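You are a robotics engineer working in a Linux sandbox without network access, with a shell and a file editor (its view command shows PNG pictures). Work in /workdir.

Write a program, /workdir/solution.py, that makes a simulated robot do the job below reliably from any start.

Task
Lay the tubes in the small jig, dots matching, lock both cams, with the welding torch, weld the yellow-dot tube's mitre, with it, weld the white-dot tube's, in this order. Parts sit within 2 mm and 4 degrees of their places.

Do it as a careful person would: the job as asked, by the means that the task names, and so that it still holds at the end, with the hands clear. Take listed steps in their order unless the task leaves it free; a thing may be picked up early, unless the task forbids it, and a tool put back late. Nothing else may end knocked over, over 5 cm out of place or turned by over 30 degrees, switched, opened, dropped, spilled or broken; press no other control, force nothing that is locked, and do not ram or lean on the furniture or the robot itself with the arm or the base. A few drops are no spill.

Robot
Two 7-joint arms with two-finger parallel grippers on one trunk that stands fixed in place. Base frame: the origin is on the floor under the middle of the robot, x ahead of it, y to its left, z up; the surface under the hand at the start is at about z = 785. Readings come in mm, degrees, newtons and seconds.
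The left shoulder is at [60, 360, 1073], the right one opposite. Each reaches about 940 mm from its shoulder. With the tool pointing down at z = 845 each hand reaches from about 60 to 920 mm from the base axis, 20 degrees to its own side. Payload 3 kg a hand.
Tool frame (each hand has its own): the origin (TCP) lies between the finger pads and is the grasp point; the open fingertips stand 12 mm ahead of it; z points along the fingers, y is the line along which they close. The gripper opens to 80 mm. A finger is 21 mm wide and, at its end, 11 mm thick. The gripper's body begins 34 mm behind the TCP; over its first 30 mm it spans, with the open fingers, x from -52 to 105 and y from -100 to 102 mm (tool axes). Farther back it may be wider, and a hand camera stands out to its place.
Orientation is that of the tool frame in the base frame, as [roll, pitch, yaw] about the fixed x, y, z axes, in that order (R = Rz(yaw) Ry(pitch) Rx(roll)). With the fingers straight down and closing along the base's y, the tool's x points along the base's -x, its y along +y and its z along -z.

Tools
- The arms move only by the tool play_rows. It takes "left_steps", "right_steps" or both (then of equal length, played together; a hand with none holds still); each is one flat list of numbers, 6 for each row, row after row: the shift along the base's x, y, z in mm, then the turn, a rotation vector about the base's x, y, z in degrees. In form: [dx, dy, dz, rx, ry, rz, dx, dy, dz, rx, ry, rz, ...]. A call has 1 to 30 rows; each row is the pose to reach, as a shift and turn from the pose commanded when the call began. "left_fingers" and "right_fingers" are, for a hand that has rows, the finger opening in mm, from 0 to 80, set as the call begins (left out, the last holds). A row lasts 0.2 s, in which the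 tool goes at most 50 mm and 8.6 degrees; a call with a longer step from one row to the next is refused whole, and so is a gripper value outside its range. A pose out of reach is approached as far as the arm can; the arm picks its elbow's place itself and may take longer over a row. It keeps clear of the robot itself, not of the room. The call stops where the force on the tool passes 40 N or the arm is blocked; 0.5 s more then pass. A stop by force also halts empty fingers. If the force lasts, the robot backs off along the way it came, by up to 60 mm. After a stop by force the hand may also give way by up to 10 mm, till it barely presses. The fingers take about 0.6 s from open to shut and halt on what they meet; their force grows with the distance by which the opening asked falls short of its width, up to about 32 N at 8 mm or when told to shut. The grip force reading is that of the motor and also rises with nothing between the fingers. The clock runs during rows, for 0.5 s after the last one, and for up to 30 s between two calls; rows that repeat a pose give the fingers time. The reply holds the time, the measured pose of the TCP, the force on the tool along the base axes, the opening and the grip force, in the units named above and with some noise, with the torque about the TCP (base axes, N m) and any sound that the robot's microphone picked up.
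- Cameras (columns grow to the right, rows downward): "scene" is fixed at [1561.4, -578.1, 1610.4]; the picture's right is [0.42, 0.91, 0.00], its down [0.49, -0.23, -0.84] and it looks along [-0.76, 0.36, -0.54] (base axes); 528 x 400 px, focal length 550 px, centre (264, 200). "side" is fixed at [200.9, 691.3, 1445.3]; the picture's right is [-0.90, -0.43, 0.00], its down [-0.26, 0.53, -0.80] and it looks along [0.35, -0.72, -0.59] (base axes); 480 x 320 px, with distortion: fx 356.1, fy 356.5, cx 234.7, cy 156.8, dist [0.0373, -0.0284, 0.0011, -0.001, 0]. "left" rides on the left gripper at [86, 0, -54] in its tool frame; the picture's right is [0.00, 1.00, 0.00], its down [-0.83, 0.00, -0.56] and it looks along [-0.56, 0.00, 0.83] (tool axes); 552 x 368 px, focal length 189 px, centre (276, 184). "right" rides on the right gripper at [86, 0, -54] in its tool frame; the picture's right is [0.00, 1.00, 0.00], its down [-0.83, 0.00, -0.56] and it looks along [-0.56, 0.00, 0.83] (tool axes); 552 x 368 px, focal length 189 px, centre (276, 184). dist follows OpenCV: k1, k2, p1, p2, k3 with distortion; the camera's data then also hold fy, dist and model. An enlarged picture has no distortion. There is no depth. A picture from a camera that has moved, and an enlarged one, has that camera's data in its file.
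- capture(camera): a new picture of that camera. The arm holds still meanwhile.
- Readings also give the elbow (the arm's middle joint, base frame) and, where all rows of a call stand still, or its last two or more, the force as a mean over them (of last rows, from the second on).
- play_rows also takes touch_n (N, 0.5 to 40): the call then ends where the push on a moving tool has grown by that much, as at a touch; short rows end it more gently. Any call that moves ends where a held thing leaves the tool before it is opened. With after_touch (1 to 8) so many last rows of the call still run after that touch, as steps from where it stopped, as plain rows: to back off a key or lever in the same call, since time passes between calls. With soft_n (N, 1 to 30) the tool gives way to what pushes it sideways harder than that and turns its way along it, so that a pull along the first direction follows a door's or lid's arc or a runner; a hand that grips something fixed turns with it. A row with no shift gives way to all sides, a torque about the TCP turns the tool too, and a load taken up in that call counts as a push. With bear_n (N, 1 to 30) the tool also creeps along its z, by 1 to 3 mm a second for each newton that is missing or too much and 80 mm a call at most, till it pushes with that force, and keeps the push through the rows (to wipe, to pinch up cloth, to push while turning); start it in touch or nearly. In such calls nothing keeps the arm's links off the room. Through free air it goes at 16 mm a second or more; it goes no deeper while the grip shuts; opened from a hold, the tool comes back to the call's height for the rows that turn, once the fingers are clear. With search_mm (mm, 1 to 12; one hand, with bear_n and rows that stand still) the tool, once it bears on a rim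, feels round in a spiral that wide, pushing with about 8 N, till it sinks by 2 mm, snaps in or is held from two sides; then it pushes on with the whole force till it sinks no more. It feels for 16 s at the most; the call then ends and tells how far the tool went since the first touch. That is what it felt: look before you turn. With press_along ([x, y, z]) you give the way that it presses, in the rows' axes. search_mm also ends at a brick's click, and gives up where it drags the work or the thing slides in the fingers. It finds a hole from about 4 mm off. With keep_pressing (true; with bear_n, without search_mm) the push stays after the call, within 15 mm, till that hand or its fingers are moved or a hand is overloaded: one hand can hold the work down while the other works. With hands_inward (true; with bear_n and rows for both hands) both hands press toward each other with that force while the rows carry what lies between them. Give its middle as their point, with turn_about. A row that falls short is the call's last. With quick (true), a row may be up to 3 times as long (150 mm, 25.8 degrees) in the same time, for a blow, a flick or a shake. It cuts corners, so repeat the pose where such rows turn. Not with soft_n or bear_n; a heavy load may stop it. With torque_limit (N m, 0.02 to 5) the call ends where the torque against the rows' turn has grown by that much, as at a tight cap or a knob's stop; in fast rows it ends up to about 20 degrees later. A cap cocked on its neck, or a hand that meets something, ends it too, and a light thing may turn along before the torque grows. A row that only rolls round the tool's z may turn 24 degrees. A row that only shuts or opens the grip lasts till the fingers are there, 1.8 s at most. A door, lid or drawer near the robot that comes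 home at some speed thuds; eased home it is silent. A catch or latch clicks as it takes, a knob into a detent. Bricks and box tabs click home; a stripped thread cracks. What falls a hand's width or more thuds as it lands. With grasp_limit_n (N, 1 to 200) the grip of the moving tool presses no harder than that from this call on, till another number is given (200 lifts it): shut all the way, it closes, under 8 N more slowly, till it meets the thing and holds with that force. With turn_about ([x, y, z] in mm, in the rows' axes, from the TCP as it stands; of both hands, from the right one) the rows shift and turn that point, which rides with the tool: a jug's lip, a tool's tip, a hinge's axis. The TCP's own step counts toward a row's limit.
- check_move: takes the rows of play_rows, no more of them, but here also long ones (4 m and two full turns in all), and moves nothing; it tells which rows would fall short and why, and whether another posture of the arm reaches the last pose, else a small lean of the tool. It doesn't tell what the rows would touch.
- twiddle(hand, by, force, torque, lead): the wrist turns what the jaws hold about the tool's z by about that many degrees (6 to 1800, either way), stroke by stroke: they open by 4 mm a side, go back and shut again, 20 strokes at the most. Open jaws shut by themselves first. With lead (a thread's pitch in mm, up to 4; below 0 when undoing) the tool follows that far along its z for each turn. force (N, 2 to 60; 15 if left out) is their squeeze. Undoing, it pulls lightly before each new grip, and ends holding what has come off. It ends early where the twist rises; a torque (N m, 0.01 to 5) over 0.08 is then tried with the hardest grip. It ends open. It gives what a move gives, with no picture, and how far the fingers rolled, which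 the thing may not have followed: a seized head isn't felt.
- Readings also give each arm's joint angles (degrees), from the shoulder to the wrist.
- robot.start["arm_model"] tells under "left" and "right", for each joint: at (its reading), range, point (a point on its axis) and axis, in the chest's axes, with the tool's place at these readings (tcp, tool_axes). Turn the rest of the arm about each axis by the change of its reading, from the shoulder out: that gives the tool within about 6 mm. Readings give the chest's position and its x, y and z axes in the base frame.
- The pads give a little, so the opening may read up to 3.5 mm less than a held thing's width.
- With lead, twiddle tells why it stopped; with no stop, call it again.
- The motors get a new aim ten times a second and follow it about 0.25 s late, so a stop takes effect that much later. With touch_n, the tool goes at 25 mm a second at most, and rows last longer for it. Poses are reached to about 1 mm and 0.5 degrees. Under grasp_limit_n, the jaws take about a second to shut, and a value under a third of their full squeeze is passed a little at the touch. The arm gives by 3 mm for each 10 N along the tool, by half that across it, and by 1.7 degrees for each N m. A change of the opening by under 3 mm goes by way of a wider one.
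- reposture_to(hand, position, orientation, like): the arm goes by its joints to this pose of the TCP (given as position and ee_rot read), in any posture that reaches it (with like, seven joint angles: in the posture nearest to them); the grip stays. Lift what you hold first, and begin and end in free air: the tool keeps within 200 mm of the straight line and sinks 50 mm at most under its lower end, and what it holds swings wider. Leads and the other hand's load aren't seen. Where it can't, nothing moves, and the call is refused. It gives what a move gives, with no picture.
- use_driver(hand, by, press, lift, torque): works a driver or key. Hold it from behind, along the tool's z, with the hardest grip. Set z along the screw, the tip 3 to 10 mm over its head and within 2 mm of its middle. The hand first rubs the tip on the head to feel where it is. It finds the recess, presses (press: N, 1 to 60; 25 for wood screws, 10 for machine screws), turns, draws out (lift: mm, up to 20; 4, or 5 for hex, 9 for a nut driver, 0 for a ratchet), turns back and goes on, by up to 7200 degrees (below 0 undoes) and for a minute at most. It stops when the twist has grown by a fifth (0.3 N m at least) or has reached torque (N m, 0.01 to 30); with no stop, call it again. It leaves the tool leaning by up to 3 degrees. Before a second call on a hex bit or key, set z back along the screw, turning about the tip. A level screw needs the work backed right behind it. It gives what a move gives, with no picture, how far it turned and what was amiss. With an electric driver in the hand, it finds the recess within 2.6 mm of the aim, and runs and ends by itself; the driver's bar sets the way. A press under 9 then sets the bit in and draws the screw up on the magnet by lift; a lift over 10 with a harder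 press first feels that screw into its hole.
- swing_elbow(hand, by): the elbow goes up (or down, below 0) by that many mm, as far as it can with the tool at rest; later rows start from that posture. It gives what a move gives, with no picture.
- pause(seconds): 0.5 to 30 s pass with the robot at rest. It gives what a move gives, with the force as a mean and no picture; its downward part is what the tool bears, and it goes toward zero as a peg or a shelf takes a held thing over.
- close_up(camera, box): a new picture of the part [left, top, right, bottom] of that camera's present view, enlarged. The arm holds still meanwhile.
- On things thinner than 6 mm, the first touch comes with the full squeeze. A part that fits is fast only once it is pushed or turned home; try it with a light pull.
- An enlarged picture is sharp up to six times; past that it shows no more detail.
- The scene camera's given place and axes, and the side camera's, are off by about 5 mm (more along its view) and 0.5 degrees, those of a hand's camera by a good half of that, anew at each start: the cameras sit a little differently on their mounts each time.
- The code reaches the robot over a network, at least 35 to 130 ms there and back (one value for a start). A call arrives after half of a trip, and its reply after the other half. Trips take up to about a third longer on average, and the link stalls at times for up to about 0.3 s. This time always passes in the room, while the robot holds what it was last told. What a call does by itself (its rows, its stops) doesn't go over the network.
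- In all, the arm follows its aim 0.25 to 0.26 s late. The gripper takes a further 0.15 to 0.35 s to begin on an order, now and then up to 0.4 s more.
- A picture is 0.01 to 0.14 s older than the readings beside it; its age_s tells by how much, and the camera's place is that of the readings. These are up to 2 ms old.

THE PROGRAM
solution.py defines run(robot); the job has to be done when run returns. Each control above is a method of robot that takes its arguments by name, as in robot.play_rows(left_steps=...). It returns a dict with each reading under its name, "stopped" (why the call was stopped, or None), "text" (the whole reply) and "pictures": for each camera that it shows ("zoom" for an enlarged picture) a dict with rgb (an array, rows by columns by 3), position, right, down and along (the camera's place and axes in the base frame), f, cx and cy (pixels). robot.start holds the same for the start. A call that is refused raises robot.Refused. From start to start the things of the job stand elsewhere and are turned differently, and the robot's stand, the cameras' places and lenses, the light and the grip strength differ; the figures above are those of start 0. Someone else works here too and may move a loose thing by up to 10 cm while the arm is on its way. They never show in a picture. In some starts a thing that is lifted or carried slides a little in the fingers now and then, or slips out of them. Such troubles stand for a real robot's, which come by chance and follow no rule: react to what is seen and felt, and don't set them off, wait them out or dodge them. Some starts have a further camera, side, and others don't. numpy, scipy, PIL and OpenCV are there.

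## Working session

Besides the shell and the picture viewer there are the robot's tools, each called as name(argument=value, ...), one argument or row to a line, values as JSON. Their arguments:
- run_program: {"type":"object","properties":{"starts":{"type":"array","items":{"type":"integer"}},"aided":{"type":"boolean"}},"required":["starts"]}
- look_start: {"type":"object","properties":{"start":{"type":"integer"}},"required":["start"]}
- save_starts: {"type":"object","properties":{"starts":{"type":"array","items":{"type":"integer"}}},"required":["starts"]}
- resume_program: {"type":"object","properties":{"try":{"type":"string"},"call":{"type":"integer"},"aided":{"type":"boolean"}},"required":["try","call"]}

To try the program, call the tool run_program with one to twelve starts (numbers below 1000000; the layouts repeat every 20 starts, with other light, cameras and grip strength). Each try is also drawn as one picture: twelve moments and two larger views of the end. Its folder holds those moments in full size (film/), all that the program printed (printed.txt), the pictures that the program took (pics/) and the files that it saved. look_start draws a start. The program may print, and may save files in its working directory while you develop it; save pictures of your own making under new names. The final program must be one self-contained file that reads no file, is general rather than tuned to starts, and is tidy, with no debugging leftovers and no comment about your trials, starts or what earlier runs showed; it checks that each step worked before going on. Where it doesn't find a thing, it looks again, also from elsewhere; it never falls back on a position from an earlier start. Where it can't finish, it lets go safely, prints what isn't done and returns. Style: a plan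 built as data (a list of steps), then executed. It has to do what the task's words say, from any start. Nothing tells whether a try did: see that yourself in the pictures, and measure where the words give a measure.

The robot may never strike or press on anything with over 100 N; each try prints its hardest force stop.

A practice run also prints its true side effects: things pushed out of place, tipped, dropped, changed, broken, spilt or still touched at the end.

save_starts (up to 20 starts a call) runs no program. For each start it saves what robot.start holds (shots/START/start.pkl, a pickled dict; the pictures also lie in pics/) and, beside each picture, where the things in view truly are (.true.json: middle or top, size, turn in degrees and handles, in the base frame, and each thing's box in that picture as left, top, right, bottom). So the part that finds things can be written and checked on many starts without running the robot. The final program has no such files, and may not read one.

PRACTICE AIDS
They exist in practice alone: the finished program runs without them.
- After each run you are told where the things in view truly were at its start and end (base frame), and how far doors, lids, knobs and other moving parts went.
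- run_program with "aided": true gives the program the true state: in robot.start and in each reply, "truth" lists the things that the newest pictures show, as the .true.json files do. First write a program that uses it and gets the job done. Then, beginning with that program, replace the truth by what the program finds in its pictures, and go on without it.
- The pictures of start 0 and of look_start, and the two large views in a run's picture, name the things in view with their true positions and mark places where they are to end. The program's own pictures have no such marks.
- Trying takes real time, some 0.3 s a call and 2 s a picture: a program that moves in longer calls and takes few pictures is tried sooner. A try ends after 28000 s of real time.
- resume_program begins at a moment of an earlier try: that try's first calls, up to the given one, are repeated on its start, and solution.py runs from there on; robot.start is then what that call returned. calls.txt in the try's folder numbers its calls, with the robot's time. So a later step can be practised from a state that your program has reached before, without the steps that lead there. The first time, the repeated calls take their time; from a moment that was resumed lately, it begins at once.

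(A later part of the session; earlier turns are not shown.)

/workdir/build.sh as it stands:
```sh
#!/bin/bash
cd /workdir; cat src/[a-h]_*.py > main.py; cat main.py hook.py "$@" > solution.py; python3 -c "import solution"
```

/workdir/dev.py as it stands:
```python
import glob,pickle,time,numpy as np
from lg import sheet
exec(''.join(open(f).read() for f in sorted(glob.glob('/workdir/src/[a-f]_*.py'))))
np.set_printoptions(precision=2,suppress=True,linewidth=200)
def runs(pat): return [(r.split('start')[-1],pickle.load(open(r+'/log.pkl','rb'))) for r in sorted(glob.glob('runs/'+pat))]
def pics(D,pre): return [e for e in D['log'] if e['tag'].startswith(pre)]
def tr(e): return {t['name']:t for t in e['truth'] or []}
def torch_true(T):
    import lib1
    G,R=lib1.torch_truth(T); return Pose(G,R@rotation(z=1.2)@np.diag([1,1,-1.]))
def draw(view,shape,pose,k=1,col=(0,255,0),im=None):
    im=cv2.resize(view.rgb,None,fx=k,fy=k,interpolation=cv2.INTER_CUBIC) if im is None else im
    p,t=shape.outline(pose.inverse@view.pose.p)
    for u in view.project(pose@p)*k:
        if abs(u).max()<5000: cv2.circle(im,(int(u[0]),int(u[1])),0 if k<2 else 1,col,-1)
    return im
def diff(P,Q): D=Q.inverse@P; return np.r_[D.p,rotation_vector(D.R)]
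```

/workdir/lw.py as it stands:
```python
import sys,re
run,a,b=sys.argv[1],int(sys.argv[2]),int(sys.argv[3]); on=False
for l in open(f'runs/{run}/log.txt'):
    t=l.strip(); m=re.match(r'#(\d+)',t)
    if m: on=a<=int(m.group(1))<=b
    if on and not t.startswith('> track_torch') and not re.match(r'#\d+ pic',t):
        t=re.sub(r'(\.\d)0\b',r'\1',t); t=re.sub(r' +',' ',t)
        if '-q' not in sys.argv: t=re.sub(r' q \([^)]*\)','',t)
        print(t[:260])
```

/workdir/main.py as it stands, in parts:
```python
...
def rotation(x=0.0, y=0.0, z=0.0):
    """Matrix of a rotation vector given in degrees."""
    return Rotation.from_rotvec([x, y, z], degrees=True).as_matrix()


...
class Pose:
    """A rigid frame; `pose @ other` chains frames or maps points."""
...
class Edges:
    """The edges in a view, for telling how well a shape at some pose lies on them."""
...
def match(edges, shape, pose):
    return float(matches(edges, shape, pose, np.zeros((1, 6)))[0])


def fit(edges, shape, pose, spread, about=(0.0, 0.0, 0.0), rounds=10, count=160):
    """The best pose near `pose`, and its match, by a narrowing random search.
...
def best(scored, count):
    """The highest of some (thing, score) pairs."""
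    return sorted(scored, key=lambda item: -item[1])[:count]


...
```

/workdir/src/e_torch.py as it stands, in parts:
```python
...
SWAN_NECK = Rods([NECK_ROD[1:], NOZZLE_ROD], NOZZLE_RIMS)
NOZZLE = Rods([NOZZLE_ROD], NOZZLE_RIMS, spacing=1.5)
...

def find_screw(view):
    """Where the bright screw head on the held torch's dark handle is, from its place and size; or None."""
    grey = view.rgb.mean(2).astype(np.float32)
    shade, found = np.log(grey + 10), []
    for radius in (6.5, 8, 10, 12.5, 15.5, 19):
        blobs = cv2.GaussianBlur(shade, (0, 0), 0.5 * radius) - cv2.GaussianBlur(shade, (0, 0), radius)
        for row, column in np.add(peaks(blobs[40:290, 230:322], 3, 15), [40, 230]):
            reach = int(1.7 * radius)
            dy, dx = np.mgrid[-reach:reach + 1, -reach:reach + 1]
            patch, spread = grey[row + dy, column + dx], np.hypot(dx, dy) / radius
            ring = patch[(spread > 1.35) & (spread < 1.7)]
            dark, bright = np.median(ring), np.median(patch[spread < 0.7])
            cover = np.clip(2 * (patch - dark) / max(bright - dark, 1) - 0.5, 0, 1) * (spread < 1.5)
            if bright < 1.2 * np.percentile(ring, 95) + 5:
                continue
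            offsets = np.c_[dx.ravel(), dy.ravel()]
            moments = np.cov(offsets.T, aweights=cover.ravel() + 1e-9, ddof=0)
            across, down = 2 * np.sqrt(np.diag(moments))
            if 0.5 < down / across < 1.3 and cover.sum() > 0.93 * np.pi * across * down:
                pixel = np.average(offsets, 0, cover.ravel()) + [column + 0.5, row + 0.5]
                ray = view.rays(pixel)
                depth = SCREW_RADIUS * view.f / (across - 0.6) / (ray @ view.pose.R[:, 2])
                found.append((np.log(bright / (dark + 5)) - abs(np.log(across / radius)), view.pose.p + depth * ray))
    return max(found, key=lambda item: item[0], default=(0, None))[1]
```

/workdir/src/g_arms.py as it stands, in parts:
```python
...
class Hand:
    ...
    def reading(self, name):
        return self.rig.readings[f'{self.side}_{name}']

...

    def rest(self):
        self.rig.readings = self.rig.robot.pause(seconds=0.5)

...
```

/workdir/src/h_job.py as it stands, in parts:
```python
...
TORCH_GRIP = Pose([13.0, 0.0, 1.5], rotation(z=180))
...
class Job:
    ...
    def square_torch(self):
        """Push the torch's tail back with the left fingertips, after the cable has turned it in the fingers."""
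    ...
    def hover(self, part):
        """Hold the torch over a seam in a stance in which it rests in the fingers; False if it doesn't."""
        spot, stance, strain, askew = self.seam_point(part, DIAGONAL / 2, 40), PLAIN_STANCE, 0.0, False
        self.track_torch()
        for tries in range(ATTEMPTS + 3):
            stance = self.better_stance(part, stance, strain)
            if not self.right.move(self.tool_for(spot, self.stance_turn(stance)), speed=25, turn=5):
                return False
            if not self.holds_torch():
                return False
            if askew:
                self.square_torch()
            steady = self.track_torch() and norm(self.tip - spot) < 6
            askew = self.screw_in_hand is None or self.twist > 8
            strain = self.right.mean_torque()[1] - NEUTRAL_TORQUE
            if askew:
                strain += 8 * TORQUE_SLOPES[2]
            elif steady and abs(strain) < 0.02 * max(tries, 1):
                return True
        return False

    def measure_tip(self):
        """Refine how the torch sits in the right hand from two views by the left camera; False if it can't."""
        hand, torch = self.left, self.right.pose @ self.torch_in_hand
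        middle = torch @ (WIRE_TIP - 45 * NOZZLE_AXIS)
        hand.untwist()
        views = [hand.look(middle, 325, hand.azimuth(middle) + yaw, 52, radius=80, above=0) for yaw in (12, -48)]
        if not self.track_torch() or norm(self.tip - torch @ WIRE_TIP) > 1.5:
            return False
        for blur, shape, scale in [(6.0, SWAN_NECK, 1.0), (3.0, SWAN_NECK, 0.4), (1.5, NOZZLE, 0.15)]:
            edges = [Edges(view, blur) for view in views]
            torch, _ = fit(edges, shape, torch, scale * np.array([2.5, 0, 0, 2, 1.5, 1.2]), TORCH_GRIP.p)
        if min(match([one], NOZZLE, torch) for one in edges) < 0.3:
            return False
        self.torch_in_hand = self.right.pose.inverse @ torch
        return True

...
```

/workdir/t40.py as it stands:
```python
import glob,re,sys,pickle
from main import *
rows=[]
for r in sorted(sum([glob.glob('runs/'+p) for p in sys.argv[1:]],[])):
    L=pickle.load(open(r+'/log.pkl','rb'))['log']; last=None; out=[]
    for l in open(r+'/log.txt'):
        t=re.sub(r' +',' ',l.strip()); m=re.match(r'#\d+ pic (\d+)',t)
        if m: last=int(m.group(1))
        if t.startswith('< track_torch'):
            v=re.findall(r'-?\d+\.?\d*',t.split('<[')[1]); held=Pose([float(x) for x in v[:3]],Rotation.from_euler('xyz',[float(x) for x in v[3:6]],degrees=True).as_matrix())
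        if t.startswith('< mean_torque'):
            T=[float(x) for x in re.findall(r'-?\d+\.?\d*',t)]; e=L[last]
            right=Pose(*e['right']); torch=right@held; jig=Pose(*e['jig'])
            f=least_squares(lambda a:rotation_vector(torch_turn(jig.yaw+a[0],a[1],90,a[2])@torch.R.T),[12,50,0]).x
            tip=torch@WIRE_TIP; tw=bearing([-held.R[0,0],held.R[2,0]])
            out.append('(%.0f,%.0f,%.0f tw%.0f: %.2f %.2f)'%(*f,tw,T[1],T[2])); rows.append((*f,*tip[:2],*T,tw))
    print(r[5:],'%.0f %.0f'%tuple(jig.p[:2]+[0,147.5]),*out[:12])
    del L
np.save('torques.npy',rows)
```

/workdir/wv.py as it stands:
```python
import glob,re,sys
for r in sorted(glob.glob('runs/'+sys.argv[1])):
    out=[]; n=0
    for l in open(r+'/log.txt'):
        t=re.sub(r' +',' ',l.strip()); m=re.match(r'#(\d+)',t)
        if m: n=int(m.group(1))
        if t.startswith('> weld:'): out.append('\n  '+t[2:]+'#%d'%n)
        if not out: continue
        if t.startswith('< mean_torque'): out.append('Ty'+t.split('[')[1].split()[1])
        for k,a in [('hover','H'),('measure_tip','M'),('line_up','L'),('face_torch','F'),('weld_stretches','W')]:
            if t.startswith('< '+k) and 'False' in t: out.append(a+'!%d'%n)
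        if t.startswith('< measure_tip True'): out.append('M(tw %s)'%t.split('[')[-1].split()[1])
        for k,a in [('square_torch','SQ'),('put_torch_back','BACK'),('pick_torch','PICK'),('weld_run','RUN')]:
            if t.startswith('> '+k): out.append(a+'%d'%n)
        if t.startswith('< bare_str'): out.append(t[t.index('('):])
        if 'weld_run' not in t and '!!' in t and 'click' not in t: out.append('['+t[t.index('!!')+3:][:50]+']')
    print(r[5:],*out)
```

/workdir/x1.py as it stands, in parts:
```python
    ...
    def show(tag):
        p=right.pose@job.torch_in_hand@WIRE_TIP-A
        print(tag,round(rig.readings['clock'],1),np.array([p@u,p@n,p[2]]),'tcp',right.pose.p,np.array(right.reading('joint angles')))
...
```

```bash
cd /workdir && python3 - <<'EOF'
p='src/h_job.py'; s=open(p).read()
def sub(a,b):
    global s
    assert s.count(a)==1,(s.count(a),a); s=s.replace(a,b)
sub('''        for blur, shape, scale in [(6.0, SWAN_NECK, 1.0), (3.0, SWAN_NECK, 0.4), (1.5, NOZZLE, 0.15)]:
            edges = [Edges(view, blur) for view in views]
            torch, _ = fit(edges, shape, torch, scale * np.array([2.5, 0, 0, 2, 1.5, 1.2]), TORCH_GRIP.p)
        if min(match([one], NOZZLE, torch) for one in edges) < 0.3:
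            return False
''','''        torch = sight_nozzle(views, torch, TORCH_GRIP.p)
        if torch is None:
            return False
''')
sub('''            if askew:
                self.square_torch()
            steady''','''            self.right.raise_elbow()
            if askew:
                self.square_torch()
            steady''')
open(p,'w').write(s)
p='src/e_torch.py'; s=open(p).read()
sub('''def find_screw(view):''','''def sight_nozzle(views, pose, grip):
    """The held torch's pose near `pose`, having turned about the point `grip`; None if its nozzle doesn't show."""
    coarse, medium, fine = ([Edges(view, blur) for view in views] for blur in (6.0, 3.0, 1.5))
    spread = np.array([2.5, 0, 0, 2, 1.5, 1.2])
    guesses = [pose @ Pose(grip, rotation(y=twist)) @ Pose(-grip) for twist in (0, -4, 4)]
    found = [fit(coarse, SWAN_NECK, guess, spread, grip) for guess in guesses]
    found = [fit(medium, SWAN_NECK, guess, 0.4 * spread, grip) for guess, _ in found]
    pose, _ = fit(fine, NOZZLE, best(found, 1)[0][0], 0.15 * spread, grip)
    return pose if min(match([edges], NOZZLE, pose) for edges in fine) > 0.3 else None


def find_screw(view):''')
open(p,'w').write(s)
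p='src/g_arms.py'; s=open(p).read()
sub('''    def rest(self):''','''    def raise_elbow(self):
        """Swing the elbow back up if it has sunk to the side."""
        if abs(self.reading('joint angles')[2]) > 55:
            self.rig.readings = self.rig.robot.swing_elbow(hand=self.side, by=150)

    def rest(self):''')
open(p,'w').write(s)
EOF
grep -n "def best" -A6 src/*.py; ./build.sh
```

```text
src/d_parts.py:25:def best(scored, count):
src/d_parts.py-26-    """The highest of some (thing, score) pairs."""
src/d_parts.py-27-    return sorted(scored, key=lambda item: -item[1])[:count]
src/d_parts.py-28-
src/d_parts.py-29-
src/d_parts.py-30-def peaks(strength, count, spacing):
src/d_parts.py-31-    """Indices of the highest separate peaks of a map."""
```

run_program(
  starts=[130,123,124,129,121,150,144,126],
)

```text
start 130: the program ran to its end; ended at 481 s after 281 calls; force stops 0; side effects: none; picture: runs/041_start130/film.png
truly, at the start (base frame, mm): mitred bar middle [603.0, 272.0, 797.0], turned 104.0 degrees; yellow-dot tube middle [582.0, 437.0, 797.0], turned -164.0 degrees; white-dot tube middle [591.0, 357.0, 797.0], turned -170.0 degrees; welding torch middle [631.0, -312.0, 802.0], turned 3.0 degrees; yellow cam lever middle [610.0, 110.0, 811.0], turned to 90.0 degrees (shut 0.0, open 90.0); butt joint plate middle [814.0, 440.0, 787.0], turned -90.0 degrees; torch trigger middle [640.0, -292.0, 802.0], turned to -0.0 degrees (shut 0.0, open 8.0)
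truly, at the end (base frame, mm): mitred bar middle [665.0, -38.0, 807.0], turned -90.0 degrees; yellow-dot tube middle [598.0, 20.0, 807.0], turned -90.0 degrees; white-dot tube middle [732.0, 20.0, 807.0], turned -90.0 degrees; welding torch middle [635.0, -311.0, 802.0], turned 7.0 degrees; gas nozzle middle [537.0, -447.0, 802.0], turned 7.0 degrees; torch trigger middle [642.0, -291.0, 802.0], turned to -0.0 degrees (shut 0.0, open 8.0); butt joint plate middle [814.0, 440.0, 787.0], turned -90.0 degrees; yellow cam lever middle [598.0, 122.0, 811.0], turned to 0.5 degrees (shut 0.0, open 90.0); butt joint plate middle [866.0, 440.0, 787.0], turned -90.0 degrees; earth magnet middle [540.0, -813.0, 816.0], turned -90.0 degrees; white cam lever middle [733.0, 122.0, 811.0], turned to -0.0 degrees (shut 0.0, open 90.0); wire speed dial middle [766.0, -824.0, 1004.0], turned to 120.0 degrees (shut 0.0, open 240.0); tube offcut middle [888.0, -570.0, 800.0], turned -35.0 degrees
truly, parts that move: yellow cam lever turns from 0 (shut) to 90 (open) degrees: 90 at the start, 0.5 to 90 on the way, 0.5 at the end; torch trigger turns from 0 (shut) to 8 (open) degrees: -0 at the start, -0 to 2.2 on the way, -0 at the end; white cam lever turns from 0 (shut) to 90 (open) degrees: 90 at the start, -0 to 90 on the way, -0 at the end; near clamp arm turns from 0 (shut) to 85 (open) degrees: 1.3 at the start, 1.3 to 1.3 on the way, 1.3 at the end; near clamp handle turns from 0 (shut) to 60 (open) degrees: -0 at the start, -0 to -0 on the way, -0 at the end; wire speed dial turns from 0 (shut) to 240 (open) degrees: 120 at the start, 120 to 120 on the way, 120 at the end; first ram pusher slides from 0 (shut) to 25 (open) mm: 21.7 at the start, 21.7 to 21.7 on the way, 21.7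 at the end
The job is done.

start 123: the program ran to its end; ended at 537 s after 341 calls; force stops 0; side effects: none; picture: runs/041_start123/film.png
truly, at the start (base frame, mm): mitred bar middle [680.0, 133.0, 797.0], turned -114.0 degrees; yellow-dot tube middle [576.0, 53.0, 797.0], turned -177.0 degrees; white-dot tube middle [631.0, 307.0, 797.0], turned -77.0 degrees; welding torch middle [641.0, -416.0, 801.0], turned -4.0 degrees; yellow cam lever middle [610.0, -40.0, 811.0], turned to 90.0 degrees (shut 0.0, open 90.0); torch trigger middle [652.0, -396.0, 802.0], turned to -0.0 degrees (shut 0.0, open 8.0); white cam lever middle [720.0, -40.0, 811.0], turned to 90.0 degrees (shut 0.0, open 90.0); butt joint plate middle [814.0, 290.0, 787.0], turned -90.0 degrees
truly, at the end (base frame, mm): mitred bar middle [665.0, -188.0, 807.0], turned -90.0 degrees; yellow-dot tube middle [598.0, -130.0, 807.0], turned -90.0 degrees; white-dot tube middle [732.0, -130.0, 807.0], turned -90.0 degrees; welding torch middle [643.0, -416.0, 802.0], turned -2.0 degrees; gas nozzle middle [524.0, -535.0, 801.0], turned -2.0 degrees; torch trigger middle [653.0, -397.0, 802.0], turned to -0.0 degrees (shut 0.0, open 8.0); butt joint plate middle [814.0, 290.0, 787.0], turned -90.0 degrees; box section offcut middle [880.0, 492.0, 812.0], turned 0.0 degrees; butt joint plate middle [866.0, 290.0, 787.0], turned -90.0 degrees
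truly, parts that move: yellow cam lever turns from 0 (shut) to 90 (open) degrees: 90 at the start, 0.2 to 90 on the way, 0.2 at the end; torch trigger turns from 0 (shut) to 8 (open) degrees: -0 at the start, -0 to 2 on the way, -0 at the end; white cam lever turns from 0 (shut) to 90 (open) degrees: 90 at the start, 0.3 to 90 on the way, 0.3 at the end; near clamp arm turns from 0 (shut) to 85 (open) degrees: 1.3 at the start, 1.3 to 1.3 on the way, 1.3 at the end; near clamp handle turns from 0 (shut) to 60 (open) degrees: -0 at the start, -0 to -0 on the way, -0 at the end; first ram pusher slides from 0 (shut) to 25 (open) mm: 21.7 at the start, 21.7 to 21.7 on the way, 21.7 at the end
The job is done.

start 124: the program ran to its end; ended at 798 s after 513 calls; force stops 0; side effects: none; picture: runs/041_start124/film.png
truly, at the start (base frame, mm): mitred bar middle [610.0, 420.0, 797.0], turned -41.0 degrees; yellow-dot tube middle [625.0, 266.0, 797.0], turned 2.0 degrees; white-dot tube middle [672.0, 313.0, 797.0], turned -2.0 degrees; welding torch middle [644.0, -360.0, 801.0], turned -6.0 degrees; torch cable middle [710.0, -282.0, 824.0]; torch trigger middle [656.0, -341.0, 801.0], turned to -0.0 degrees (shut 0.0, open 8.0); yellow cam lever middle [610.0, 60.0, 811.0], turned to 90.0 degrees (shut 0.0, open 90.0); white cam lever middle [720.0, 60.0, 811.0], turned to 90.0 degrees (shut 0.0, open 90.0)
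truly, at the end (base frame, mm): mitred bar middle [665.0, -88.0, 807.0], turned -90.0 degrees; yellow-dot tube middle [598.0, -30.0, 807.0], turned -90.0 degrees; white-dot tube middle [732.0, -30.0, 807.0], turned -90.0 degrees; welding torch middle [634.0, -372.0, 798.0], turned -4.0 degrees; gas nozzle middle [510.0, -485.0, 796.0], turned -4.0 degrees; torch trigger middle [646.0, -353.0, 800.0], turned to -0.0 degrees (shut 0.0, open 8.0); torch cable middle [716.0, -284.0, 821.0]; butt joint plate middle [814.0, 390.0, 787.0], turned -90.0 degrees; butt joint plate middle [866.0, 390.0, 787.0], turned -90.0 degrees; box section offcut middle [880.0, 592.0, 812.0], turned 0.0 degrees; yellow cam lever middle [598.0, 72.0, 811.0], turned to 0.1 degrees (shut 0.0, open 90.0)
truly, parts that move: torch trigger turns from 0 (shut) to 8 (open) degrees: -0 at the start, -0 to 4 on the way, -0 at the end; yellow cam lever turns from 0 (shut) to 90 (open) degrees: 90 at the start, -0 to 90 on the way, 0.1 at the end; white cam lever turns from 0 (shut) to 90 (open) degrees: 90 at the start, -0 to 90 on the way, 0 at the end; near clamp arm turns from 0 (shut) to 85 (open) degrees: 1.3 at the start, 1.3 to 1.3 on the way, 1.3 at the end; near clamp handle turns from 0 (shut) to 60 (open) degrees: -0 at the start, -0 to -0 on the way, -0 at the end; first ram pusher slides from 0 (shut) to 25 (open) mm: 21.7 at the start, 21.7 to 21.7 on the way, 21.7 at the end
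The job is done.

start 129: the program ran to its end; ended at 689 s after 397 calls; force stops 0; side effects: none; picture: runs/041_start129/film.png
truly, at the start (base frame, mm): mitred bar middle [648.0, 206.0, 797.0], turned -90.0 degrees; yellow-dot tube middle [624.0, 283.0, 797.0], turned -11.0 degrees; white-dot tube middle [626.0, 400.0, 797.0], turned 8.0 degrees; welding torch middle [643.0, -355.0, 801.0], turned -5.0 degrees; yellow cam lever middle [610.0, 60.0, 811.0], turned to 90.0 degrees (shut 0.0, open 90.0); torch cable middle [717.0, -276.0, 824.0]; white cam lever middle [720.0, 60.0, 811.0], turned to 90.0 degrees (shut 0.0, open 90.0); torch trigger middle [655.0, -336.0, 801.0], turned to -0.0 degrees (shut 0.0, open 8.0); angle bracket middle [837.0, -50.0, 804.0], turned -90.0 degrees; fillet base plate middle [820.0, -50.0, 787.0], turned -90.0 degrees
truly, at the end (base frame, mm): mitred bar middle [665.0, -88.0, 807.0], turned -90.0 degrees; yellow-dot tube middle [598.0, -30.0, 807.0], turned -90.0 degrees; white-dot tube middle [732.0, -30.0, 807.0], turned -90.0 degrees; welding torch middle [644.0, -356.0, 798.0], turned -6.0 degrees; gas nozzle middle [516.0, -466.0, 796.0], turned -6.0 degrees; torch trigger middle [655.0, -338.0, 800.0], turned to -0.0 degrees (shut 0.0, open 8.0); torch cable middle [735.0, -275.0, 822.0]; butt joint plate middle [814.0, 390.0, 787.0], turned -90.0 degrees; butt joint plate middle [866.0, 390.0, 787.0], turned -90.0 degrees; yellow cam lever middle [598.0, 72.0, 811.0], turned to 0.0 degrees (shut 0.0, open 90.0); box section offcut middle [880.0, 592.0, 812.0], turned 0.0 degrees
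truly, parts that move: yellow cam lever turns from 0 (shut) to 90 (open) degrees: 90 at the start, -0 to 90 on the way, 0 at the end; white cam lever turns from 0 (shut) to 90 (open) degrees: 90 at the start, -0 to 90 on the way, 0 at the end; torch trigger turns from 0 (shut) to 8 (open) degrees: -0 at the start, -0 to 2.2 on the way, -0 at the end; near clamp arm turns from 0 (shut) to 85 (open) degrees: 1.3 at the start, 1.3 to 1.3 on the way, 1.3 at the end; near clamp handle turns from 0 (shut) to 60 (open) degrees: -0 at the start, -0 to -0 on the way, -0 at the end; first ram pusher slides from 0 (shut) to 25 (open) mm: 21.7 at the start, 21.7 to 21.7 on the way, 21.7 at the end
The job is done.

start 121: the program ran to its end; ended at 570 s after 299 calls; force stops 0; side effects: none; picture: runs/041_start121/film.png
truly, at the start (base frame, mm): mitred bar middle [435.0, 112.0, 797.0], turned -89.0 degrees; yellow-dot tube middle [464.0, 188.0, 797.0], turned -10.0 degrees; white-dot tube middle [350.0, 308.0, 797.0], turned 63.0 degrees; welding torch middle [436.0, -430.0, 800.0], turned -3.0 degrees; angle bracket middle [637.0, -100.0, 804.0], turned -90.0 degrees; near frame rail middle [795.0, -58.0, 869.0], turned -90.0 degrees; fillet base plate middle [620.0, -100.0, 787.0], turned -90.0 degrees; channel offcut middle [660.0, 29.0, 810.0], turned -90.0 degrees; white cam lever middle [520.0, 10.0, 811.0], turned to 90.0 degrees (shut 0.0, open 90.0); torch cable middle [531.0, -333.0, 822.0]; near clamp handle middle [851.0, -331.0, 950.0], turned to -0.0 degrees (shut 0.0, open 60.0); near clamp arm middle [819.0, -331.0, 900.0], turned to 1.3 degrees (shut 0.0, open 85.0); channel offcut middle [660.0, 106.0, 810.0], turned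 -92.0 degrees; yellow cam lever middle [410.0, 10.0, 811.0], turned to 90.0 degrees (shut 0.0, open 90.0); butt joint plate middle [614.0, 340.0, 787.0], turned -90.0 degrees; butt joint plate middle [666.0, 340.0, 787.0], turned -90.0 degrees
truly, at the end (base frame, mm): mitred bar middle [465.0, -138.0, 807.0], turned -90.0 degrees; yellow-dot tube middle [398.0, -80.0, 807.0], turned -90.0 degrees; white-dot tube middle [532.0, -80.0, 807.0], turned -90.0 degrees; welding torch middle [437.0, -431.0, 798.0], turned -3.0 degrees; torch cable middle [524.0, -344.0, 820.0]; torch trigger middle [448.0, -412.0, 800.0], turned to -0.0 degrees (shut 0.0, open 8.0); butt joint plate middle [614.0, 340.0, 787.0], turned -90.0 degrees; box section offcut middle [680.0, 542.0, 812.0], turned 0.0 degrees; butt joint plate middle [666.0, 340.0, 787.0], turned -90.0 degrees; first ram pusher middle [802.0, -516.0, 877.0], slid to 21.7 (shut 0.0, open 25.0); near clamp arm middle [819.0, -331.0, 900.0], turned to 1.3 degrees (shut 0.0, open 85.0); square tube middle [814.0, 511.0, 865.0], turned 0.0 degrees; near clamp handle middle [851.0, -331.0, 950.0], turned to -0.0 degrees (shut 0.0, open 60.0); square tube middle [817.0, 533.0, 865.0], turned 0.0 degrees; square tube middle [820.0, 554.0, 865.0], turned 0.0 degrees; gas nozzle middle [315.0, -547.0, 796.0], turned -3.0 degrees
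truly, parts that move: white cam lever turns from 0 (shut) to 90 (open) degrees: 90 at the start, 0.2 to 90 on the way, 0.2 at the end; near clamp handle turns from 0 (shut) to 60 (open) degrees: -0 at the start, -0 to -0 on the way, -0 at the end; near clamp arm turns from 0 (shut) to 85 (open) degrees: 1.3 at the start, 1.3 to 1.3 on the way, 1.3 at the end; yellow cam lever turns from 0 (shut) to 90 (open) degrees: 90 at the start, 0.6 to 90 on the way, 0.6 at the end; torch trigger turns from 0 (shut) to 8 (open) degrees: -0 at the start, -0 to 2.3 on the way, -0 at the end; first ram pusher slides from 0 (shut) to 25 (open) mm: 21.7 at the start, 21.7 to 21.7 on the way, 21.7 at the end
The job is done.

start 150: the program ran to its end; ended at 681 s after 370 calls; force stops 0; side effects: none; picture: runs/041_start150/film.png
truly, at the start (base frame, mm): mitred bar middle [603.0, 272.0, 797.0], turned 104.0 degrees; yellow-dot tube middle [582.0, 437.0, 797.0], turned -164.0 degrees; white-dot tube middle [591.0, 357.0, 797.0], turned -170.0 degrees; welding torch middle [631.0, -312.0, 802.0], turned 3.0 degrees; yellow cam lever middle [610.0, 110.0, 811.0], turned to 90.0 degrees (shut 0.0, open 90.0); white cam lever middle [720.0, 110.0, 811.0], turned to 90.0 degrees (shut 0.0, open 90.0); angle bracket middle [837.0, 0.0, 804.0], turned -90.0 degrees; fillet base plate middle [820.0, 0.0, 787.0], turned -90.0 degrees; torch trigger middle [640.0, -292.0, 802.0], turned to -0.0 degrees (shut 0.0, open 8.0); channel offcut middle [860.0, 129.0, 810.0], turned -90.0 degrees
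truly, at the end (base frame, mm): mitred bar middle [665.0, -37.0, 807.0], turned -90.0 degrees; yellow-dot tube middle [598.0, 20.0, 807.0], turned -90.0 degrees; white-dot tube middle [732.0, 20.0, 807.0], turned -90.0 degrees; welding torch middle [633.0, -315.0, 802.0], turned 7.0 degrees; gas nozzle middle [535.0, -452.0, 802.0], turned 7.0 degrees; torch trigger middle [639.0, -294.0, 802.0], turned to -0.0 degrees (shut 0.0, open 8.0); butt joint plate middle [814.0, 440.0, 787.0], turned -90.0 degrees; yellow cam lever middle [598.0, 122.0, 811.0], turned to 0.2 degrees (shut 0.0, open 90.0); butt joint plate middle [866.0, 440.0, 787.0], turned -90.0 degrees; earth magnet middle [540.0, -813.0, 816.0], turned -90.0 degrees; white cam lever middle [732.0, 122.0, 811.0], turned to 0.6 degrees (shut 0.0, open 90.0); wire speed dial middle [766.0, -824.0, 1004.0], turned to 120.0 degrees (shut 0.0, open 240.0)
truly, parts that move: yellow cam lever turns from 0 (shut) to 90 (open) degrees: 90 at the start, 0.2 to 90 on the way, 0.2 at the end; white cam lever turns from 0 (shut) to 90 (open) degrees: 90 at the start, 0.6 to 90 on the way, 0.6 at the end; torch trigger turns from 0 (shut) to 8 (open) degrees: -0 at the start, -0 to 2.1 on the way, -0 at the end; near clamp arm turns from 0 (shut) to 85 (open) degrees: 1.3 at the start, 1.3 to 1.3 on the way, 1.3 at the end; wire speed dial turns from 0 (shut) to 240 (open) degrees: 120 at the start, 120 to 120 on the way, 120 at the end; near clamp handle turns from 0 (shut) to 60 (open) degrees: -0 at the start, -0 to -0 on the way, -0 at the end; first ram pusher slides from 0 (shut) to 25 (open) mm: 21.7 at the start, 21.7 to 21.7 on the way, 21.7 at the end
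The job is done.

start 144: the program ran to its end; ended at 873 s after 576 calls; force stops 0; side effects: none; picture: runs/041_start144/film.png
truly, at the start (base frame, mm): mitred bar middle [610.0, 420.0, 797.0], turned -41.0 degrees; yellow-dot tube middle [625.0, 266.0, 797.0], turned 2.0 degrees; white-dot tube middle [672.0, 313.0, 797.0], turned -2.0 degrees; welding torch middle [644.0, -360.0, 801.0], turned -6.0 degrees; yellow cam lever middle [610.0, 60.0, 811.0], turned to 90.0 degrees (shut 0.0, open 90.0); torch cable middle [710.0, -282.0, 824.0]; white cam lever middle [720.0, 60.0, 811.0], turned to 90.0 degrees (shut 0.0, open 90.0); torch trigger middle [656.0, -341.0, 801.0], turned to -0.0 degrees (shut 0.0, open 8.0); angle bracket middle [837.0, -50.0, 804.0], turned -90.0 degrees; fillet base plate middle [820.0, -50.0, 787.0], turned -90.0 degrees
truly, at the end (base frame, mm): mitred bar middle [665.0, -88.0, 807.0], turned -90.0 degrees; yellow-dot tube middle [598.0, -30.0, 807.0], turned -90.0 degrees; white-dot tube middle [733.0, -30.0, 807.0], turned -90.0 degrees; welding torch middle [647.0, -363.0, 798.0], turned -5.0 degrees; gas nozzle middle [520.0, -473.0, 796.0], turned -5.0 degrees; torch trigger middle [658.0, -344.0, 800.0], turned to -0.0 degrees (shut 0.0, open 8.0); torch cable middle [730.0, -275.0, 821.0]; butt joint plate middle [814.0, 390.0, 787.0], turned -90.0 degrees; butt joint plate middle [866.0, 390.0, 787.0], turned -90.0 degrees; box section offcut middle [880.0, 592.0, 812.0], turned 0.0 degrees; yellow cam lever middle [598.0, 72.0, 811.0], turned to 1.7 degrees (shut 0.0, open 90.0)
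truly, parts that move: yellow cam lever turns from 0 (shut) to 90 (open) degrees: 90 at the start, 1.7 to 90 on the way, 1.7 at the end; white cam lever turns from 0 (shut) to 90 (open) degrees: 90 at the start, -0 to 90 on the way, 0 at the end; torch trigger turns from 0 (shut) to 8 (open) degrees: -0 at the start, -0 to 2.2 on the way, -0 at the end; near clamp arm turns from 0 (shut) to 85 (open) degrees: 1.3 at the start, 1.3 to 1.3 on the way, 1.3 at the end; near clamp handle turns from 0 (shut) to 60 (open) degrees: -0 at the start, -0 to -0 on the way, -0 at the end; first ram pusher slides from 0 (shut) to 25 (open) mm: 21.7 at the start, 21.7 to 21.7 on the way, 21.7 at the end
The job is done.

start 126: the program ran to its end; ended at 757 s after 426 calls; force stops 0; side effects: none; picture: runs/041_start126/film.png
truly, at the start (base frame, mm): mitred bar middle [616.0, 75.0, 797.0], turned -74.0 degrees; yellow-dot tube middle [667.0, 166.0, 797.0], turned 17.0 degrees; white-dot tube middle [632.0, 292.0, 797.0], turned -43.0 degrees; welding torch middle [627.0, -468.0, 801.0], turned 0.0 degrees; torch trigger middle [636.0, -448.0, 802.0], turned to -0.0 degrees (shut 0.0, open 8.0); butt joint plate middle [814.0, 290.0, 787.0], turned -90.0 degrees; yellow cam lever middle [610.0, -40.0, 811.0], turned to 90.0 degrees (shut 0.0, open 90.0); butt joint plate middle [866.0, 290.0, 787.0], turned -90.0 degrees; white cam lever middle [720.0, -40.0, 811.0], turned to 90.0 degrees (shut 0.0, open 90.0); channel offcut middle [860.0, 56.0, 810.0], turned -92.0 degrees; angle bracket middle [837.0, -150.0, 804.0], turned -90.0 degrees; fillet base plate middle [820.0, -150.0, 787.0], turned -90.0 degrees; channel offcut middle [860.0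, -21.0, 810.0], turned -90.0 degrees; gas nozzle middle [514.0, -592.0, 800.0], turned 0.0 degrees
truly, at the end (base frame, mm): mitred bar middle [665.0, -188.0, 807.0], turned -90.0 degrees; yellow-dot tube middle [598.0, -130.0, 807.0], turned -90.0 degrees; white-dot tube middle [732.0, -130.0, 807.0], turned -90.0 degrees; welding torch middle [615.0, -480.0, 802.0], turned 5.0 degrees; torch trigger middle [623.0, -459.0, 802.0], turned to -0.0 degrees (shut 0.0, open 8.0); gas nozzle middle [512.0, -612.0, 802.0], turned 5.0 degrees; butt joint plate middle [814.0, 290.0, 787.0], turned -90.0 degrees; box section offcut middle [880.0, 492.0, 812.0], turned 0.0 degrees; butt joint plate middle [866.0, 290.0, 787.0], turned -90.0 degrees
truly, parts that move: torch trigger turns from 0 (shut) to 8 (open) degrees: -0 at the start, -0 to 2.7 on the way, -0 at the end; yellow cam lever turns from 0 (shut) to 90 (open) degrees: 90 at the start, -0 to 90 on the way, -0 at the end; white cam lever turns from 0 (shut) to 90 (open) degrees: 90 at the start, 0.8 to 90 on the way, 0.9 at the end; near clamp arm turns from 0 (shut) to 85 (open) degrees: 1.3 at the start, 1.3 to 1.3 on the way, 1.3 at the end; near clamp handle turns from 0 (shut) to 60 (open) degrees: -0 at the start, -0 to -0 on the way, -0 at the end; first ram pusher slides from 0 (shut) to 25 (open) mm: 21.7 at the start, 21.7 to 21.7 on the way, 21.7 at the end
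The job is done.
```

```bash
cd /workdir; python3 wv.py '041_*' | cut -c1-900; python3 t40.py '041_*' | cut -c1-420; cat t34.py t35.py
```

```text
041_start121 
  weld:yellow#197 Ty-0.05 M(tw 11.2) RUN232 () 
  weld:white#242 Ty-0.07 Ty-0.06 M(tw 11.5) RUN280 () BACK290
041_start123 
  weld:yellow#140 Ty-0.08 Ty0. Ty-0.1 Ty-0.01 M(tw 5.) RUN208 () 
  weld:white#221 Ty-0.08 Ty-0.05 M(tw 0.5) RUN259 ((0.50 4.30)) Ty-0.1 Ty-0.07 Ty-0.07 M(tw 0.8) RUN322 () BACK332
041_start124 
  weld:yellow#250 Ty-0.02 Ty0. Ty-0.02 M(tw 4.6) W!298 Ty-0.01 Ty-0. Ty-0. Ty-0. M(tw 4.5) RUN363 () 
  weld:white#373 Ty0.02 Ty0.01 Ty0.01 Ty0.01 M(tw 3.7) F!421 W!426 Ty0.02 Ty0.03 Ty0.02 Ty0.01 M(tw 3.6) RUN494 () BACK504
041_start126 
  weld:yellow#233 Ty-0.06 M(tw -0.1) L!259 W!264 Ty-0.03 Ty-0.06 M(tw 0.8) RUN314 () 
  weld:white#324 Ty-0.05 M(tw 0.7) RUN353 ((0.50 2.30) (17.50 19.30)) Ty-0.05 M(tw 0.8) RUN398 RUN407 () BACK417
041_start129 
  weld:yellow#274 Ty-0.03 M(tw 7.2) RUN303 () 
  weld:white#316 Ty-0. Ty0. Ty0.02 Ty0.01 M(tw 7.2) RUN378 () BACK388
041_start130 
  weld:yellow#142 Ty-0.02 Ty-0.01 Ty-0.05 M(tw 2.8) RUN192 () 
  weld:white#202 [right hand out of reach, approached as far as the ] Ty0.02 Ty-0. Ty-0.03 M(tw 2.6) RUN262 () BACK272
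041_start144 
  weld:yellow#139 Ty0.16 Ty0.11 Ty0.12 Ty0.11 Ty0.13 Ty0.1 Ty0.08 Ty0.1 H!207 Ty0.08 Ty0.08 Ty0.1 Ty0.07 Ty0.1 Ty0.1 Ty0.08 Ty0.08 H!281 BACK281 PICK294 Ty0.01 SQ319 Ty-0.02 Ty-0. Ty0.01 SQ355 Ty0.15 Ty0.02 M(tw 2.3) F!391 W!396 Ty-0.02 Ty-0.02 Ty-0.02 M(tw 2.3) RUN449 () 
  weld:white#459 Ty0.01 Ty0.02 Ty0.04 Ty0.03 Ty0.05 SQ507 Ty0.06 Ty0.06 M(tw 2.1) RUN554 [left hand out of reach, approached as far as the a] () BACK567
041_start150 
  weld:yellow#241 Ty-0.01 Ty-0.07 Ty-0.03 M(tw 0.8) RUN297 () 
  weld:white#307 Ty-0.02 Ty-0.03 M(tw 0.6) RUN351 () BACK361 [stopped in row 19 (right hand): the force on the t]
041_start121 464 9 (11,45,12 tw-10: -0.05 -0.04) (17,45,17 tw-12: -0.07 -0.05) (17,45,19 tw-12: -0.06 -0.04)
041_start123 665 -40 (12,45,6 tw-4: -0.08 0.31) (10,44,8 tw-4: 0.00 0.25) (13,45,6 tw-4: -0.10 0.30) (10,44,8 tw-4: -0.01 0.25) (4,72,7 tw-1: -0.08 0.45) (2,73,8 tw-1: -0.05 0.46) (5,73,6 tw1: -0.10 0.44) (1,73,7 tw1: -0.07 0.44) (1,73,8 tw1: -0.07 0.43)
041_start124 665 60 (12,45,6 tw-4: -0.02 -0.18) (13,45,5 tw-5: 0.00 -0.18) (14,47,1 tw-5: -0.02 -0.20) (12,45,6 tw-4: -0.01 -0.21) (13,46,3 tw-4: -0.00 -0.20) (15,47,1 tw-4: -0.00 -0.22) (17,48,-2 tw-4: -0.00 -0.22) (4,63,6 tw-3: 0.02 -0.26) (6,67,3 tw-3: 0.01 -0.28) (8,69,-1 tw-3: 0.01 -0.26) (10,71,-4 tw-3: 0.01 -0.27) (3,63,7 tw-4: 0.02 -0.25)
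041_start126 665 -41 (12,45,1 tw1: -0.06 0.34) (11,43,-0 tw2: -0.03 0.23) (13,44,0 tw2: -0.06 0.27) (4,72,6 tw-1: -0.05 0.45) (4,73,7 tw-1: -0.05 0.46)
041_start129 665 61 (11,45,6 tw-5: -0.03 -0.14) (6,64,12 tw-7: -0.00 -0.19) (6,65,8 tw-7: 0.00 -0.22) (7,67,5 tw-7: 0.02 -0.21) (10,70,1 tw-7: 0.01 -0.20)
041_start130 666 110 (11,45,5 tw-3: -0.02 0.30) (13,46,4 tw-3: -0.01 0.33) (14,47,2 tw-3: -0.05 0.31) (6,63,7 tw-3: 0.02 0.42) (8,66,3 tw-3: -0.00 0.48) (10,68,1 tw-3: -0.03 0.48)
041_start144 666 59 (12,45,20 tw-18: 0.16 -0.01) (18,53,7 tw-18: 0.11 0.04) (22,71,1 tw-17: 0.12 0.09) (22,75,0 tw-17: 0.11 0.10) (22,75,-0 tw-16: 0.13 0.10) (22,74,-1 tw-15: 0.10 0.11) (22,74,-2 tw-14: 0.08 0.08) (22,74,-3 tw-13: 0.10 0.10) (12,44,15 tw-13: 0.08 -0.05) (16,48,6 tw-12: 0.08 -0.01) (20,54,-2 tw-11: 0.10 0.02) (22,74,-5 tw-11: 0.07 0.08)
041_start150 665 109 (11,43,3 tw-1: -0.01 0.26) (13,43,2 tw-1: -0.07 0.30) (12,43,2 tw-1: -0.03 0.30) (3,62,4 tw-1: -0.02 0.45) (4,64,2 tw-1: -0.03 0.45)
from dev import *
import sys,os
# cache all bead views
C=pickle.load(open('beads.pkl','rb')) if os.path.exists('beads.pkl') else {}
for r in sorted(glob.glob('runs/'+sys.argv[1])):
    if not os.path.exists(r+'/log.pkl'): continue
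    D=pickle.load(open(r+'/log.pkl','rb'))
    for e in D['log']:
        if 'bare_str' in e['tag']: C['%s/%s%s%d'%(r[6:8],r.split('start')[1],e['tag'][5],e['n'])]={k:e[k] for k in('pic','mount','jig','tag')}
    del D
pickle.dump(C,open('beads.pkl','wb')); print(len(C),*C)
from dev import *
import sys,re
C=pickle.load(open('beads.pkl','rb')); k=float(sys.argv[2]); ims=[]
for key,e in C.items():
    if not re.search(sys.argv[1],key): continue
    v=View(e['pic'],e['mount']); J=Pose(*e['jig']); sx=-1 if 'yellow' in e['tag'] else 1
    g=J@Pose([67.5*sx,0,25.5],rotation(z=90 if sx<0 else 180)@rotation(z=45))@plane_grid([0,0,0],7.5,22,k)
    im=v.sample(v.rgb,g).astype(np.float32); lo,hi=np.percentile(im,[1,99.5]); im=np.clip((im-lo)/(hi-lo)*255,0,255).astype(np.uint8); h,w=im.shape[:2]
    for a in np.r_[np.arange(0,36,5),35.36]:
        x=int(w/2+(17.68-a)/k); cv2.line(im,(x,h-8),(x,h),(0,255,0),1)
    cv2.putText(im,key,(2,14),0,.5,(0,255,0),2); ims.append(im)
sheet(ims,int(1650/ims[0].shape[1]),1)
```

```bash
cd /workdir && rm -f beads.pkl; python3 t34.py '041_*' >/dev/null; python3 t35.py . 0.11
```

```text
(no output)
```

View /workdir/v/m.png

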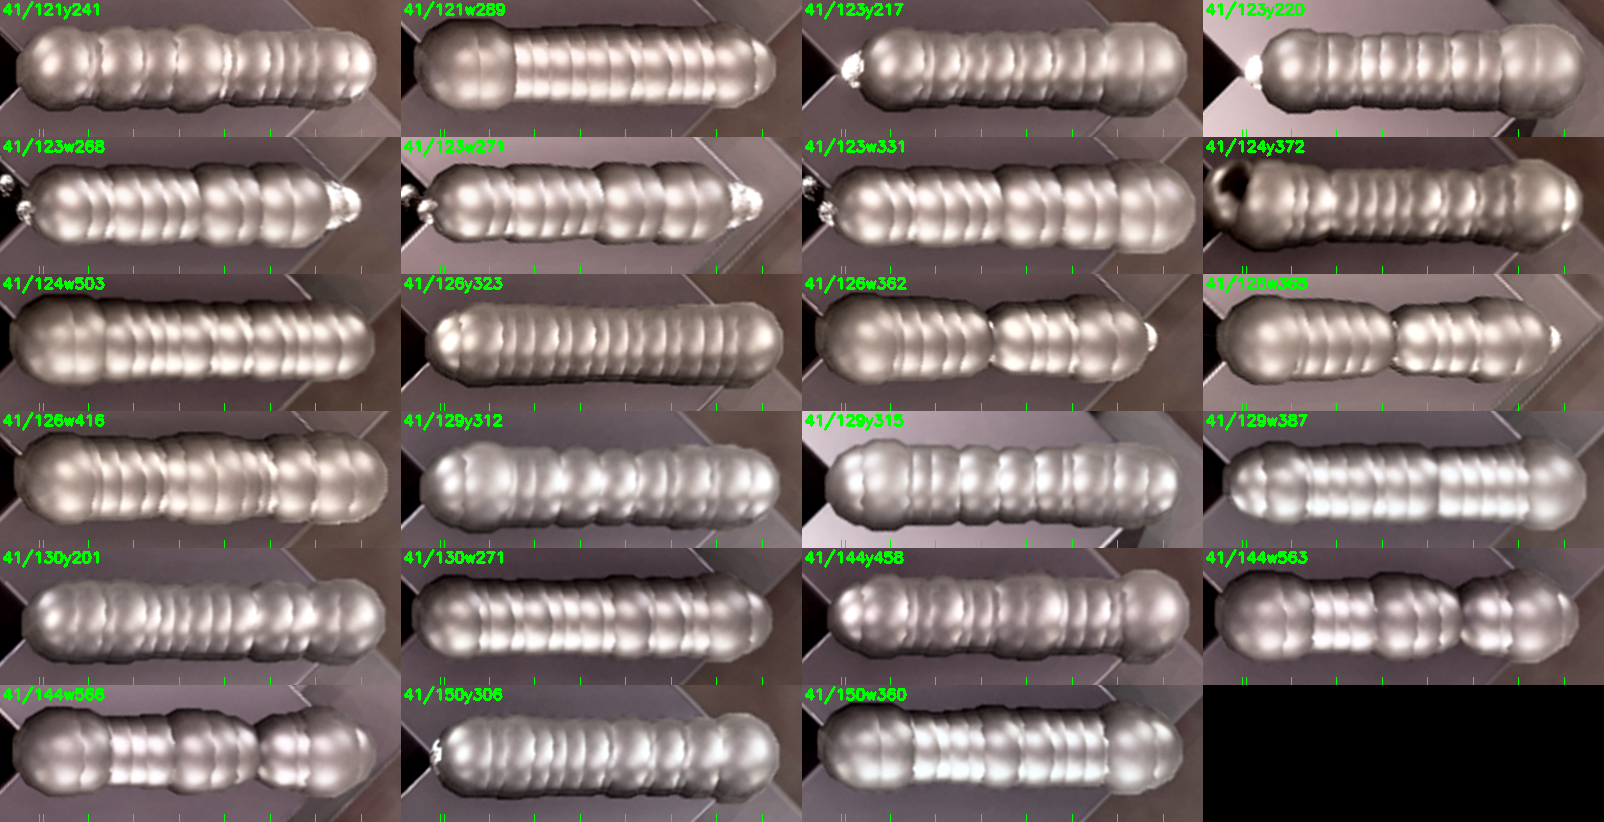

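```bash
cd /workdir && python3 lw.py 041_start124 284 300 | grep -v "^[<>] \(face\|back\|mean\)" | cut -c1-230; echo; python3 lw.py 041_start124 345 368 | grep -v "^[<>] \(face\|back\|mean\)" | cut -c1-250; echo;  python3 lw.py 041_start124 417 423 -q| grep -v "^[<>] \(face\|back\|mean\)" | cut -c1-250
```

```text
#285 469.9 play (l 13 (586.8 68.5 1081.6) F (0.4 0.9 0.5) T [-0.01 -0.01 -0.04] gap 30.2)
< track_torch True tip in hand [271.3 -88.06 20.56] <[18.5 -0.3 0.8] [ -0.1 4.5 179.3]>
< measure_tip True tip in hand [271.69 -87.03 18.75] <[18.4 -0.3 0.9] [ -1.8 4.6 179.5]>
> weld_stretches:yellow
#290 475.9 play (r 6 (709.5 -74.2 1090.8) F (1.1 0.3 -7.5) T [ 0.1 0.03 -0.17] gap 35.0)
#291 477.5 play (l 5 (624.9 176.9 1057.1) F (0.4 0.1 0.3) T [-0. -0. -0.01] gap 70.3)
#292 480.1 repo (l 0 (625.5 175.2 1056.6) F (0.0 0.7 -0.3) T [ 0. -0.04 0.01] gap 70.3)
#293 482.7 play (l 10 (666.4 -30.1 1059.6) F (-0.3 0.1 0.7) T [ 0.01 0.04 -0.02] gap 70.3)
#294 485.5 play (l 11 (681.1 -79.1 1056.4) F (-1.1 0.2 0.6) T [-0.02 -0.01 -0. ] gap 70.3)
#295 489.1 play (l 15 (627.7 174.2 1056.2) F (-0.2 -0.6 0.7) T [-0. 0.02 0.02] gap 70.3)
#296 490.1 play (l 2 (627.7 174.0 1056.2) F (-0.1 1.0 -0.1) T [ 0.02 0. -0. ] gap 70.3)
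#297 493.1 repo (l 0 (627.5 174.2 1056.1) F (-0.2 -0.1 -0.4) T [ 0.01 -0.01 0. ] gap 70.3)
#298 495.9 play (r 11 (711.2 -163.7 1140.0) F (0.5 -0.3 -7.1) T [ 0.13 0.06 -0.18] gap 35.1)
< weld_stretches:yellow False
> take_torch
< take_torch None
> hover:yellow
< track_torch False tip in hand [275.36 -88.54 17.25] <[22.5 -0.4 0.7] [ -0.1 3.8 179.2]>
> better_stance:yellow
< better_stance:yellow [12. 44. 2.]

#345 546.7 play (r 6 (703.1 -56.6 1094.1) F (-0.4 0.1 -7.0) T [ 0.11 0.01 -0.19] gap 35.1)
#346 548.3 play (l 5 (600.0 186.0 1049.9) F (-0.4 0.7 -0.8) T [-0.03 0.01 -0.01] gap 70.3)
#347 551.0 repo (l 0 (599.0 183.3 1051.2) F (0.5 -0.5 0.7) T [-0.02 0.04 -0.01] gap 70.3)
#348 553.6 play (l 10 (658.2 -17.0 1057.5) F (0.7 0.6 0.3) T [ 0.01 -0.01 -0.03] gap 70.3)
#349 556.4 play (l 11 (670.1 -66.4 1056.0) F (-1.0 0.0 0.1) T [-0.02 0.02 0.01] gap 70.3)
> line_up:yellow
< track_torch True tip in hand [275.14 -86.2 18.42] <[21.6 -0.3 0.5] [ -1.2 4.4 179.7]>
#352 560.5 play (l 11 (667.4 -66.4 1049.2) F (2.6 1.3 -0.4) T [-0. 0.01 0.01] gap 70.5) (r 11 (701.9 -56.7 1081.5) F (-1.5 0.6 -7.3) T [ 0.1 0. -0.12] gap 35.1)
< track_torch True tip in hand [275.16 -86.16 18.4 ] <[21.6 -0.3 0.5] [ -1.2 4.4 179.7]>
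#355 564.1 play (l 8 (668.1 -66.9 1049.4) F (2.8 1.0 -0.1) T [-0.03 -0.02 0.03] gap 70.8) (r 8 (704.1 -55.9 1083.3) F (-2.9 -0.4 -7.7) T [ 0.13 0.03 -0.05] gap 35.1)
< track_torch True tip in hand [275.15 -86.16 18.43] <[21.6 -0.3 0.5] [ -1.2 4.4 179.7]>
#358 567.5 play (l 8 (667.8 -66.0 1048.0) F (2.1 0.0 -1.9) T [ 0.03 0.03 -0.05] gap 70.5) (r 8 (703.1 -56.1 1080.0) F (-1.7 -0.2 -6.4) T [ 0.08 0. -0.1 ] gap 35.1)
< track_torch True tip in hand [275.16 -86.16 18.43] <[21.6 -0.3 0.5] [ -1.2 4.4 179.7]>
#361 571.0 play (l 8 (667.8 -66.2 1048.5) F (2.0 -0.1 -1.1) T [ 0.06 0.04 -0. ] gap 70.5) (r 8 (702.6 -55.6 1083.2) F (-1.7 0.4 -6.4) T [ 0.08 -0.03 -0.08] gap 35.1)
< track_torch True tip in hand [275.16 -86.14 18.45] <[21.6 -0.3 0.5] [ -1.2 4.4 179.7]>
< line_up:yellow True
> weld_run:yellow
#364 578.8 play (l 30 (690.3 -42.8 1049.9) F (1.7 2.0 -1.9) T [-0.1 -0.01 -0.02] gap 70.5) (r 30 (727.6 -32.3 1082.6) F (-1.9 -1.5 -5.7) T [ 0.11 0. -0.12] gap 35.1) !! heard: click
< weld_run:yellow None
#365 579.8 play (l 2 (693.4 -42.7 1047.4) F (0.3 0.7 0.3) T [-0. 0.06 0.01] gap 70.4)
#366 583.2 play (l 14 (621.4 208.8 1038.6) F (0.2 -0.2 -0.6) T [ 0.01 -0.01 0.01] gap 70.3)
#367 584.2 play (l 2 (621.4 208.7 1038.6) F (0.1 -0.8 0.0) T [ 0.01 -0.02 -0.03] gap 70.3)
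#368 587.5 repo (l 0 (621.1 208.8 1038.5) F (0.3 0.4 -0.1) T [ 0. -0. 0.02] gap 70.3)

< track_torch True tip in hand [282.14 -89.88 12.57] <[29.4 -0.7 0.4] [ -0. 2.8 179. ]>
< measure_tip True tip in hand [281.19 -87.32 15.8 ] <[27.7 -0.7 0.7] [ -1. 3.7 179.6]>
> weld_stretches:white
#420 649.0 play (r 7 (756.7 -78.7 1127.5) F (-0.2 -0.8 -7.3) T [ 0.08 0.03 -0.23] gap 35.4 q (-18 48 39 70 56 79 -87))
#421 650.6 play (l 5 (694.7 171.5 1062.5) F (0.6 0.7 0.8) T [-0.03 0.01 0.06] gap 70.3 q (-7 18 22 99 11 57 -74))
REFUSED reposture_to it found no way there; nothing moved
#423 654.1 play (l 14 (682.7 252.3 1309.4) F (0.0 0.3 -1.1) T [-0. -0. 0.02] gap 70.3 q (-11 15 20 65 11 94 -73))
```

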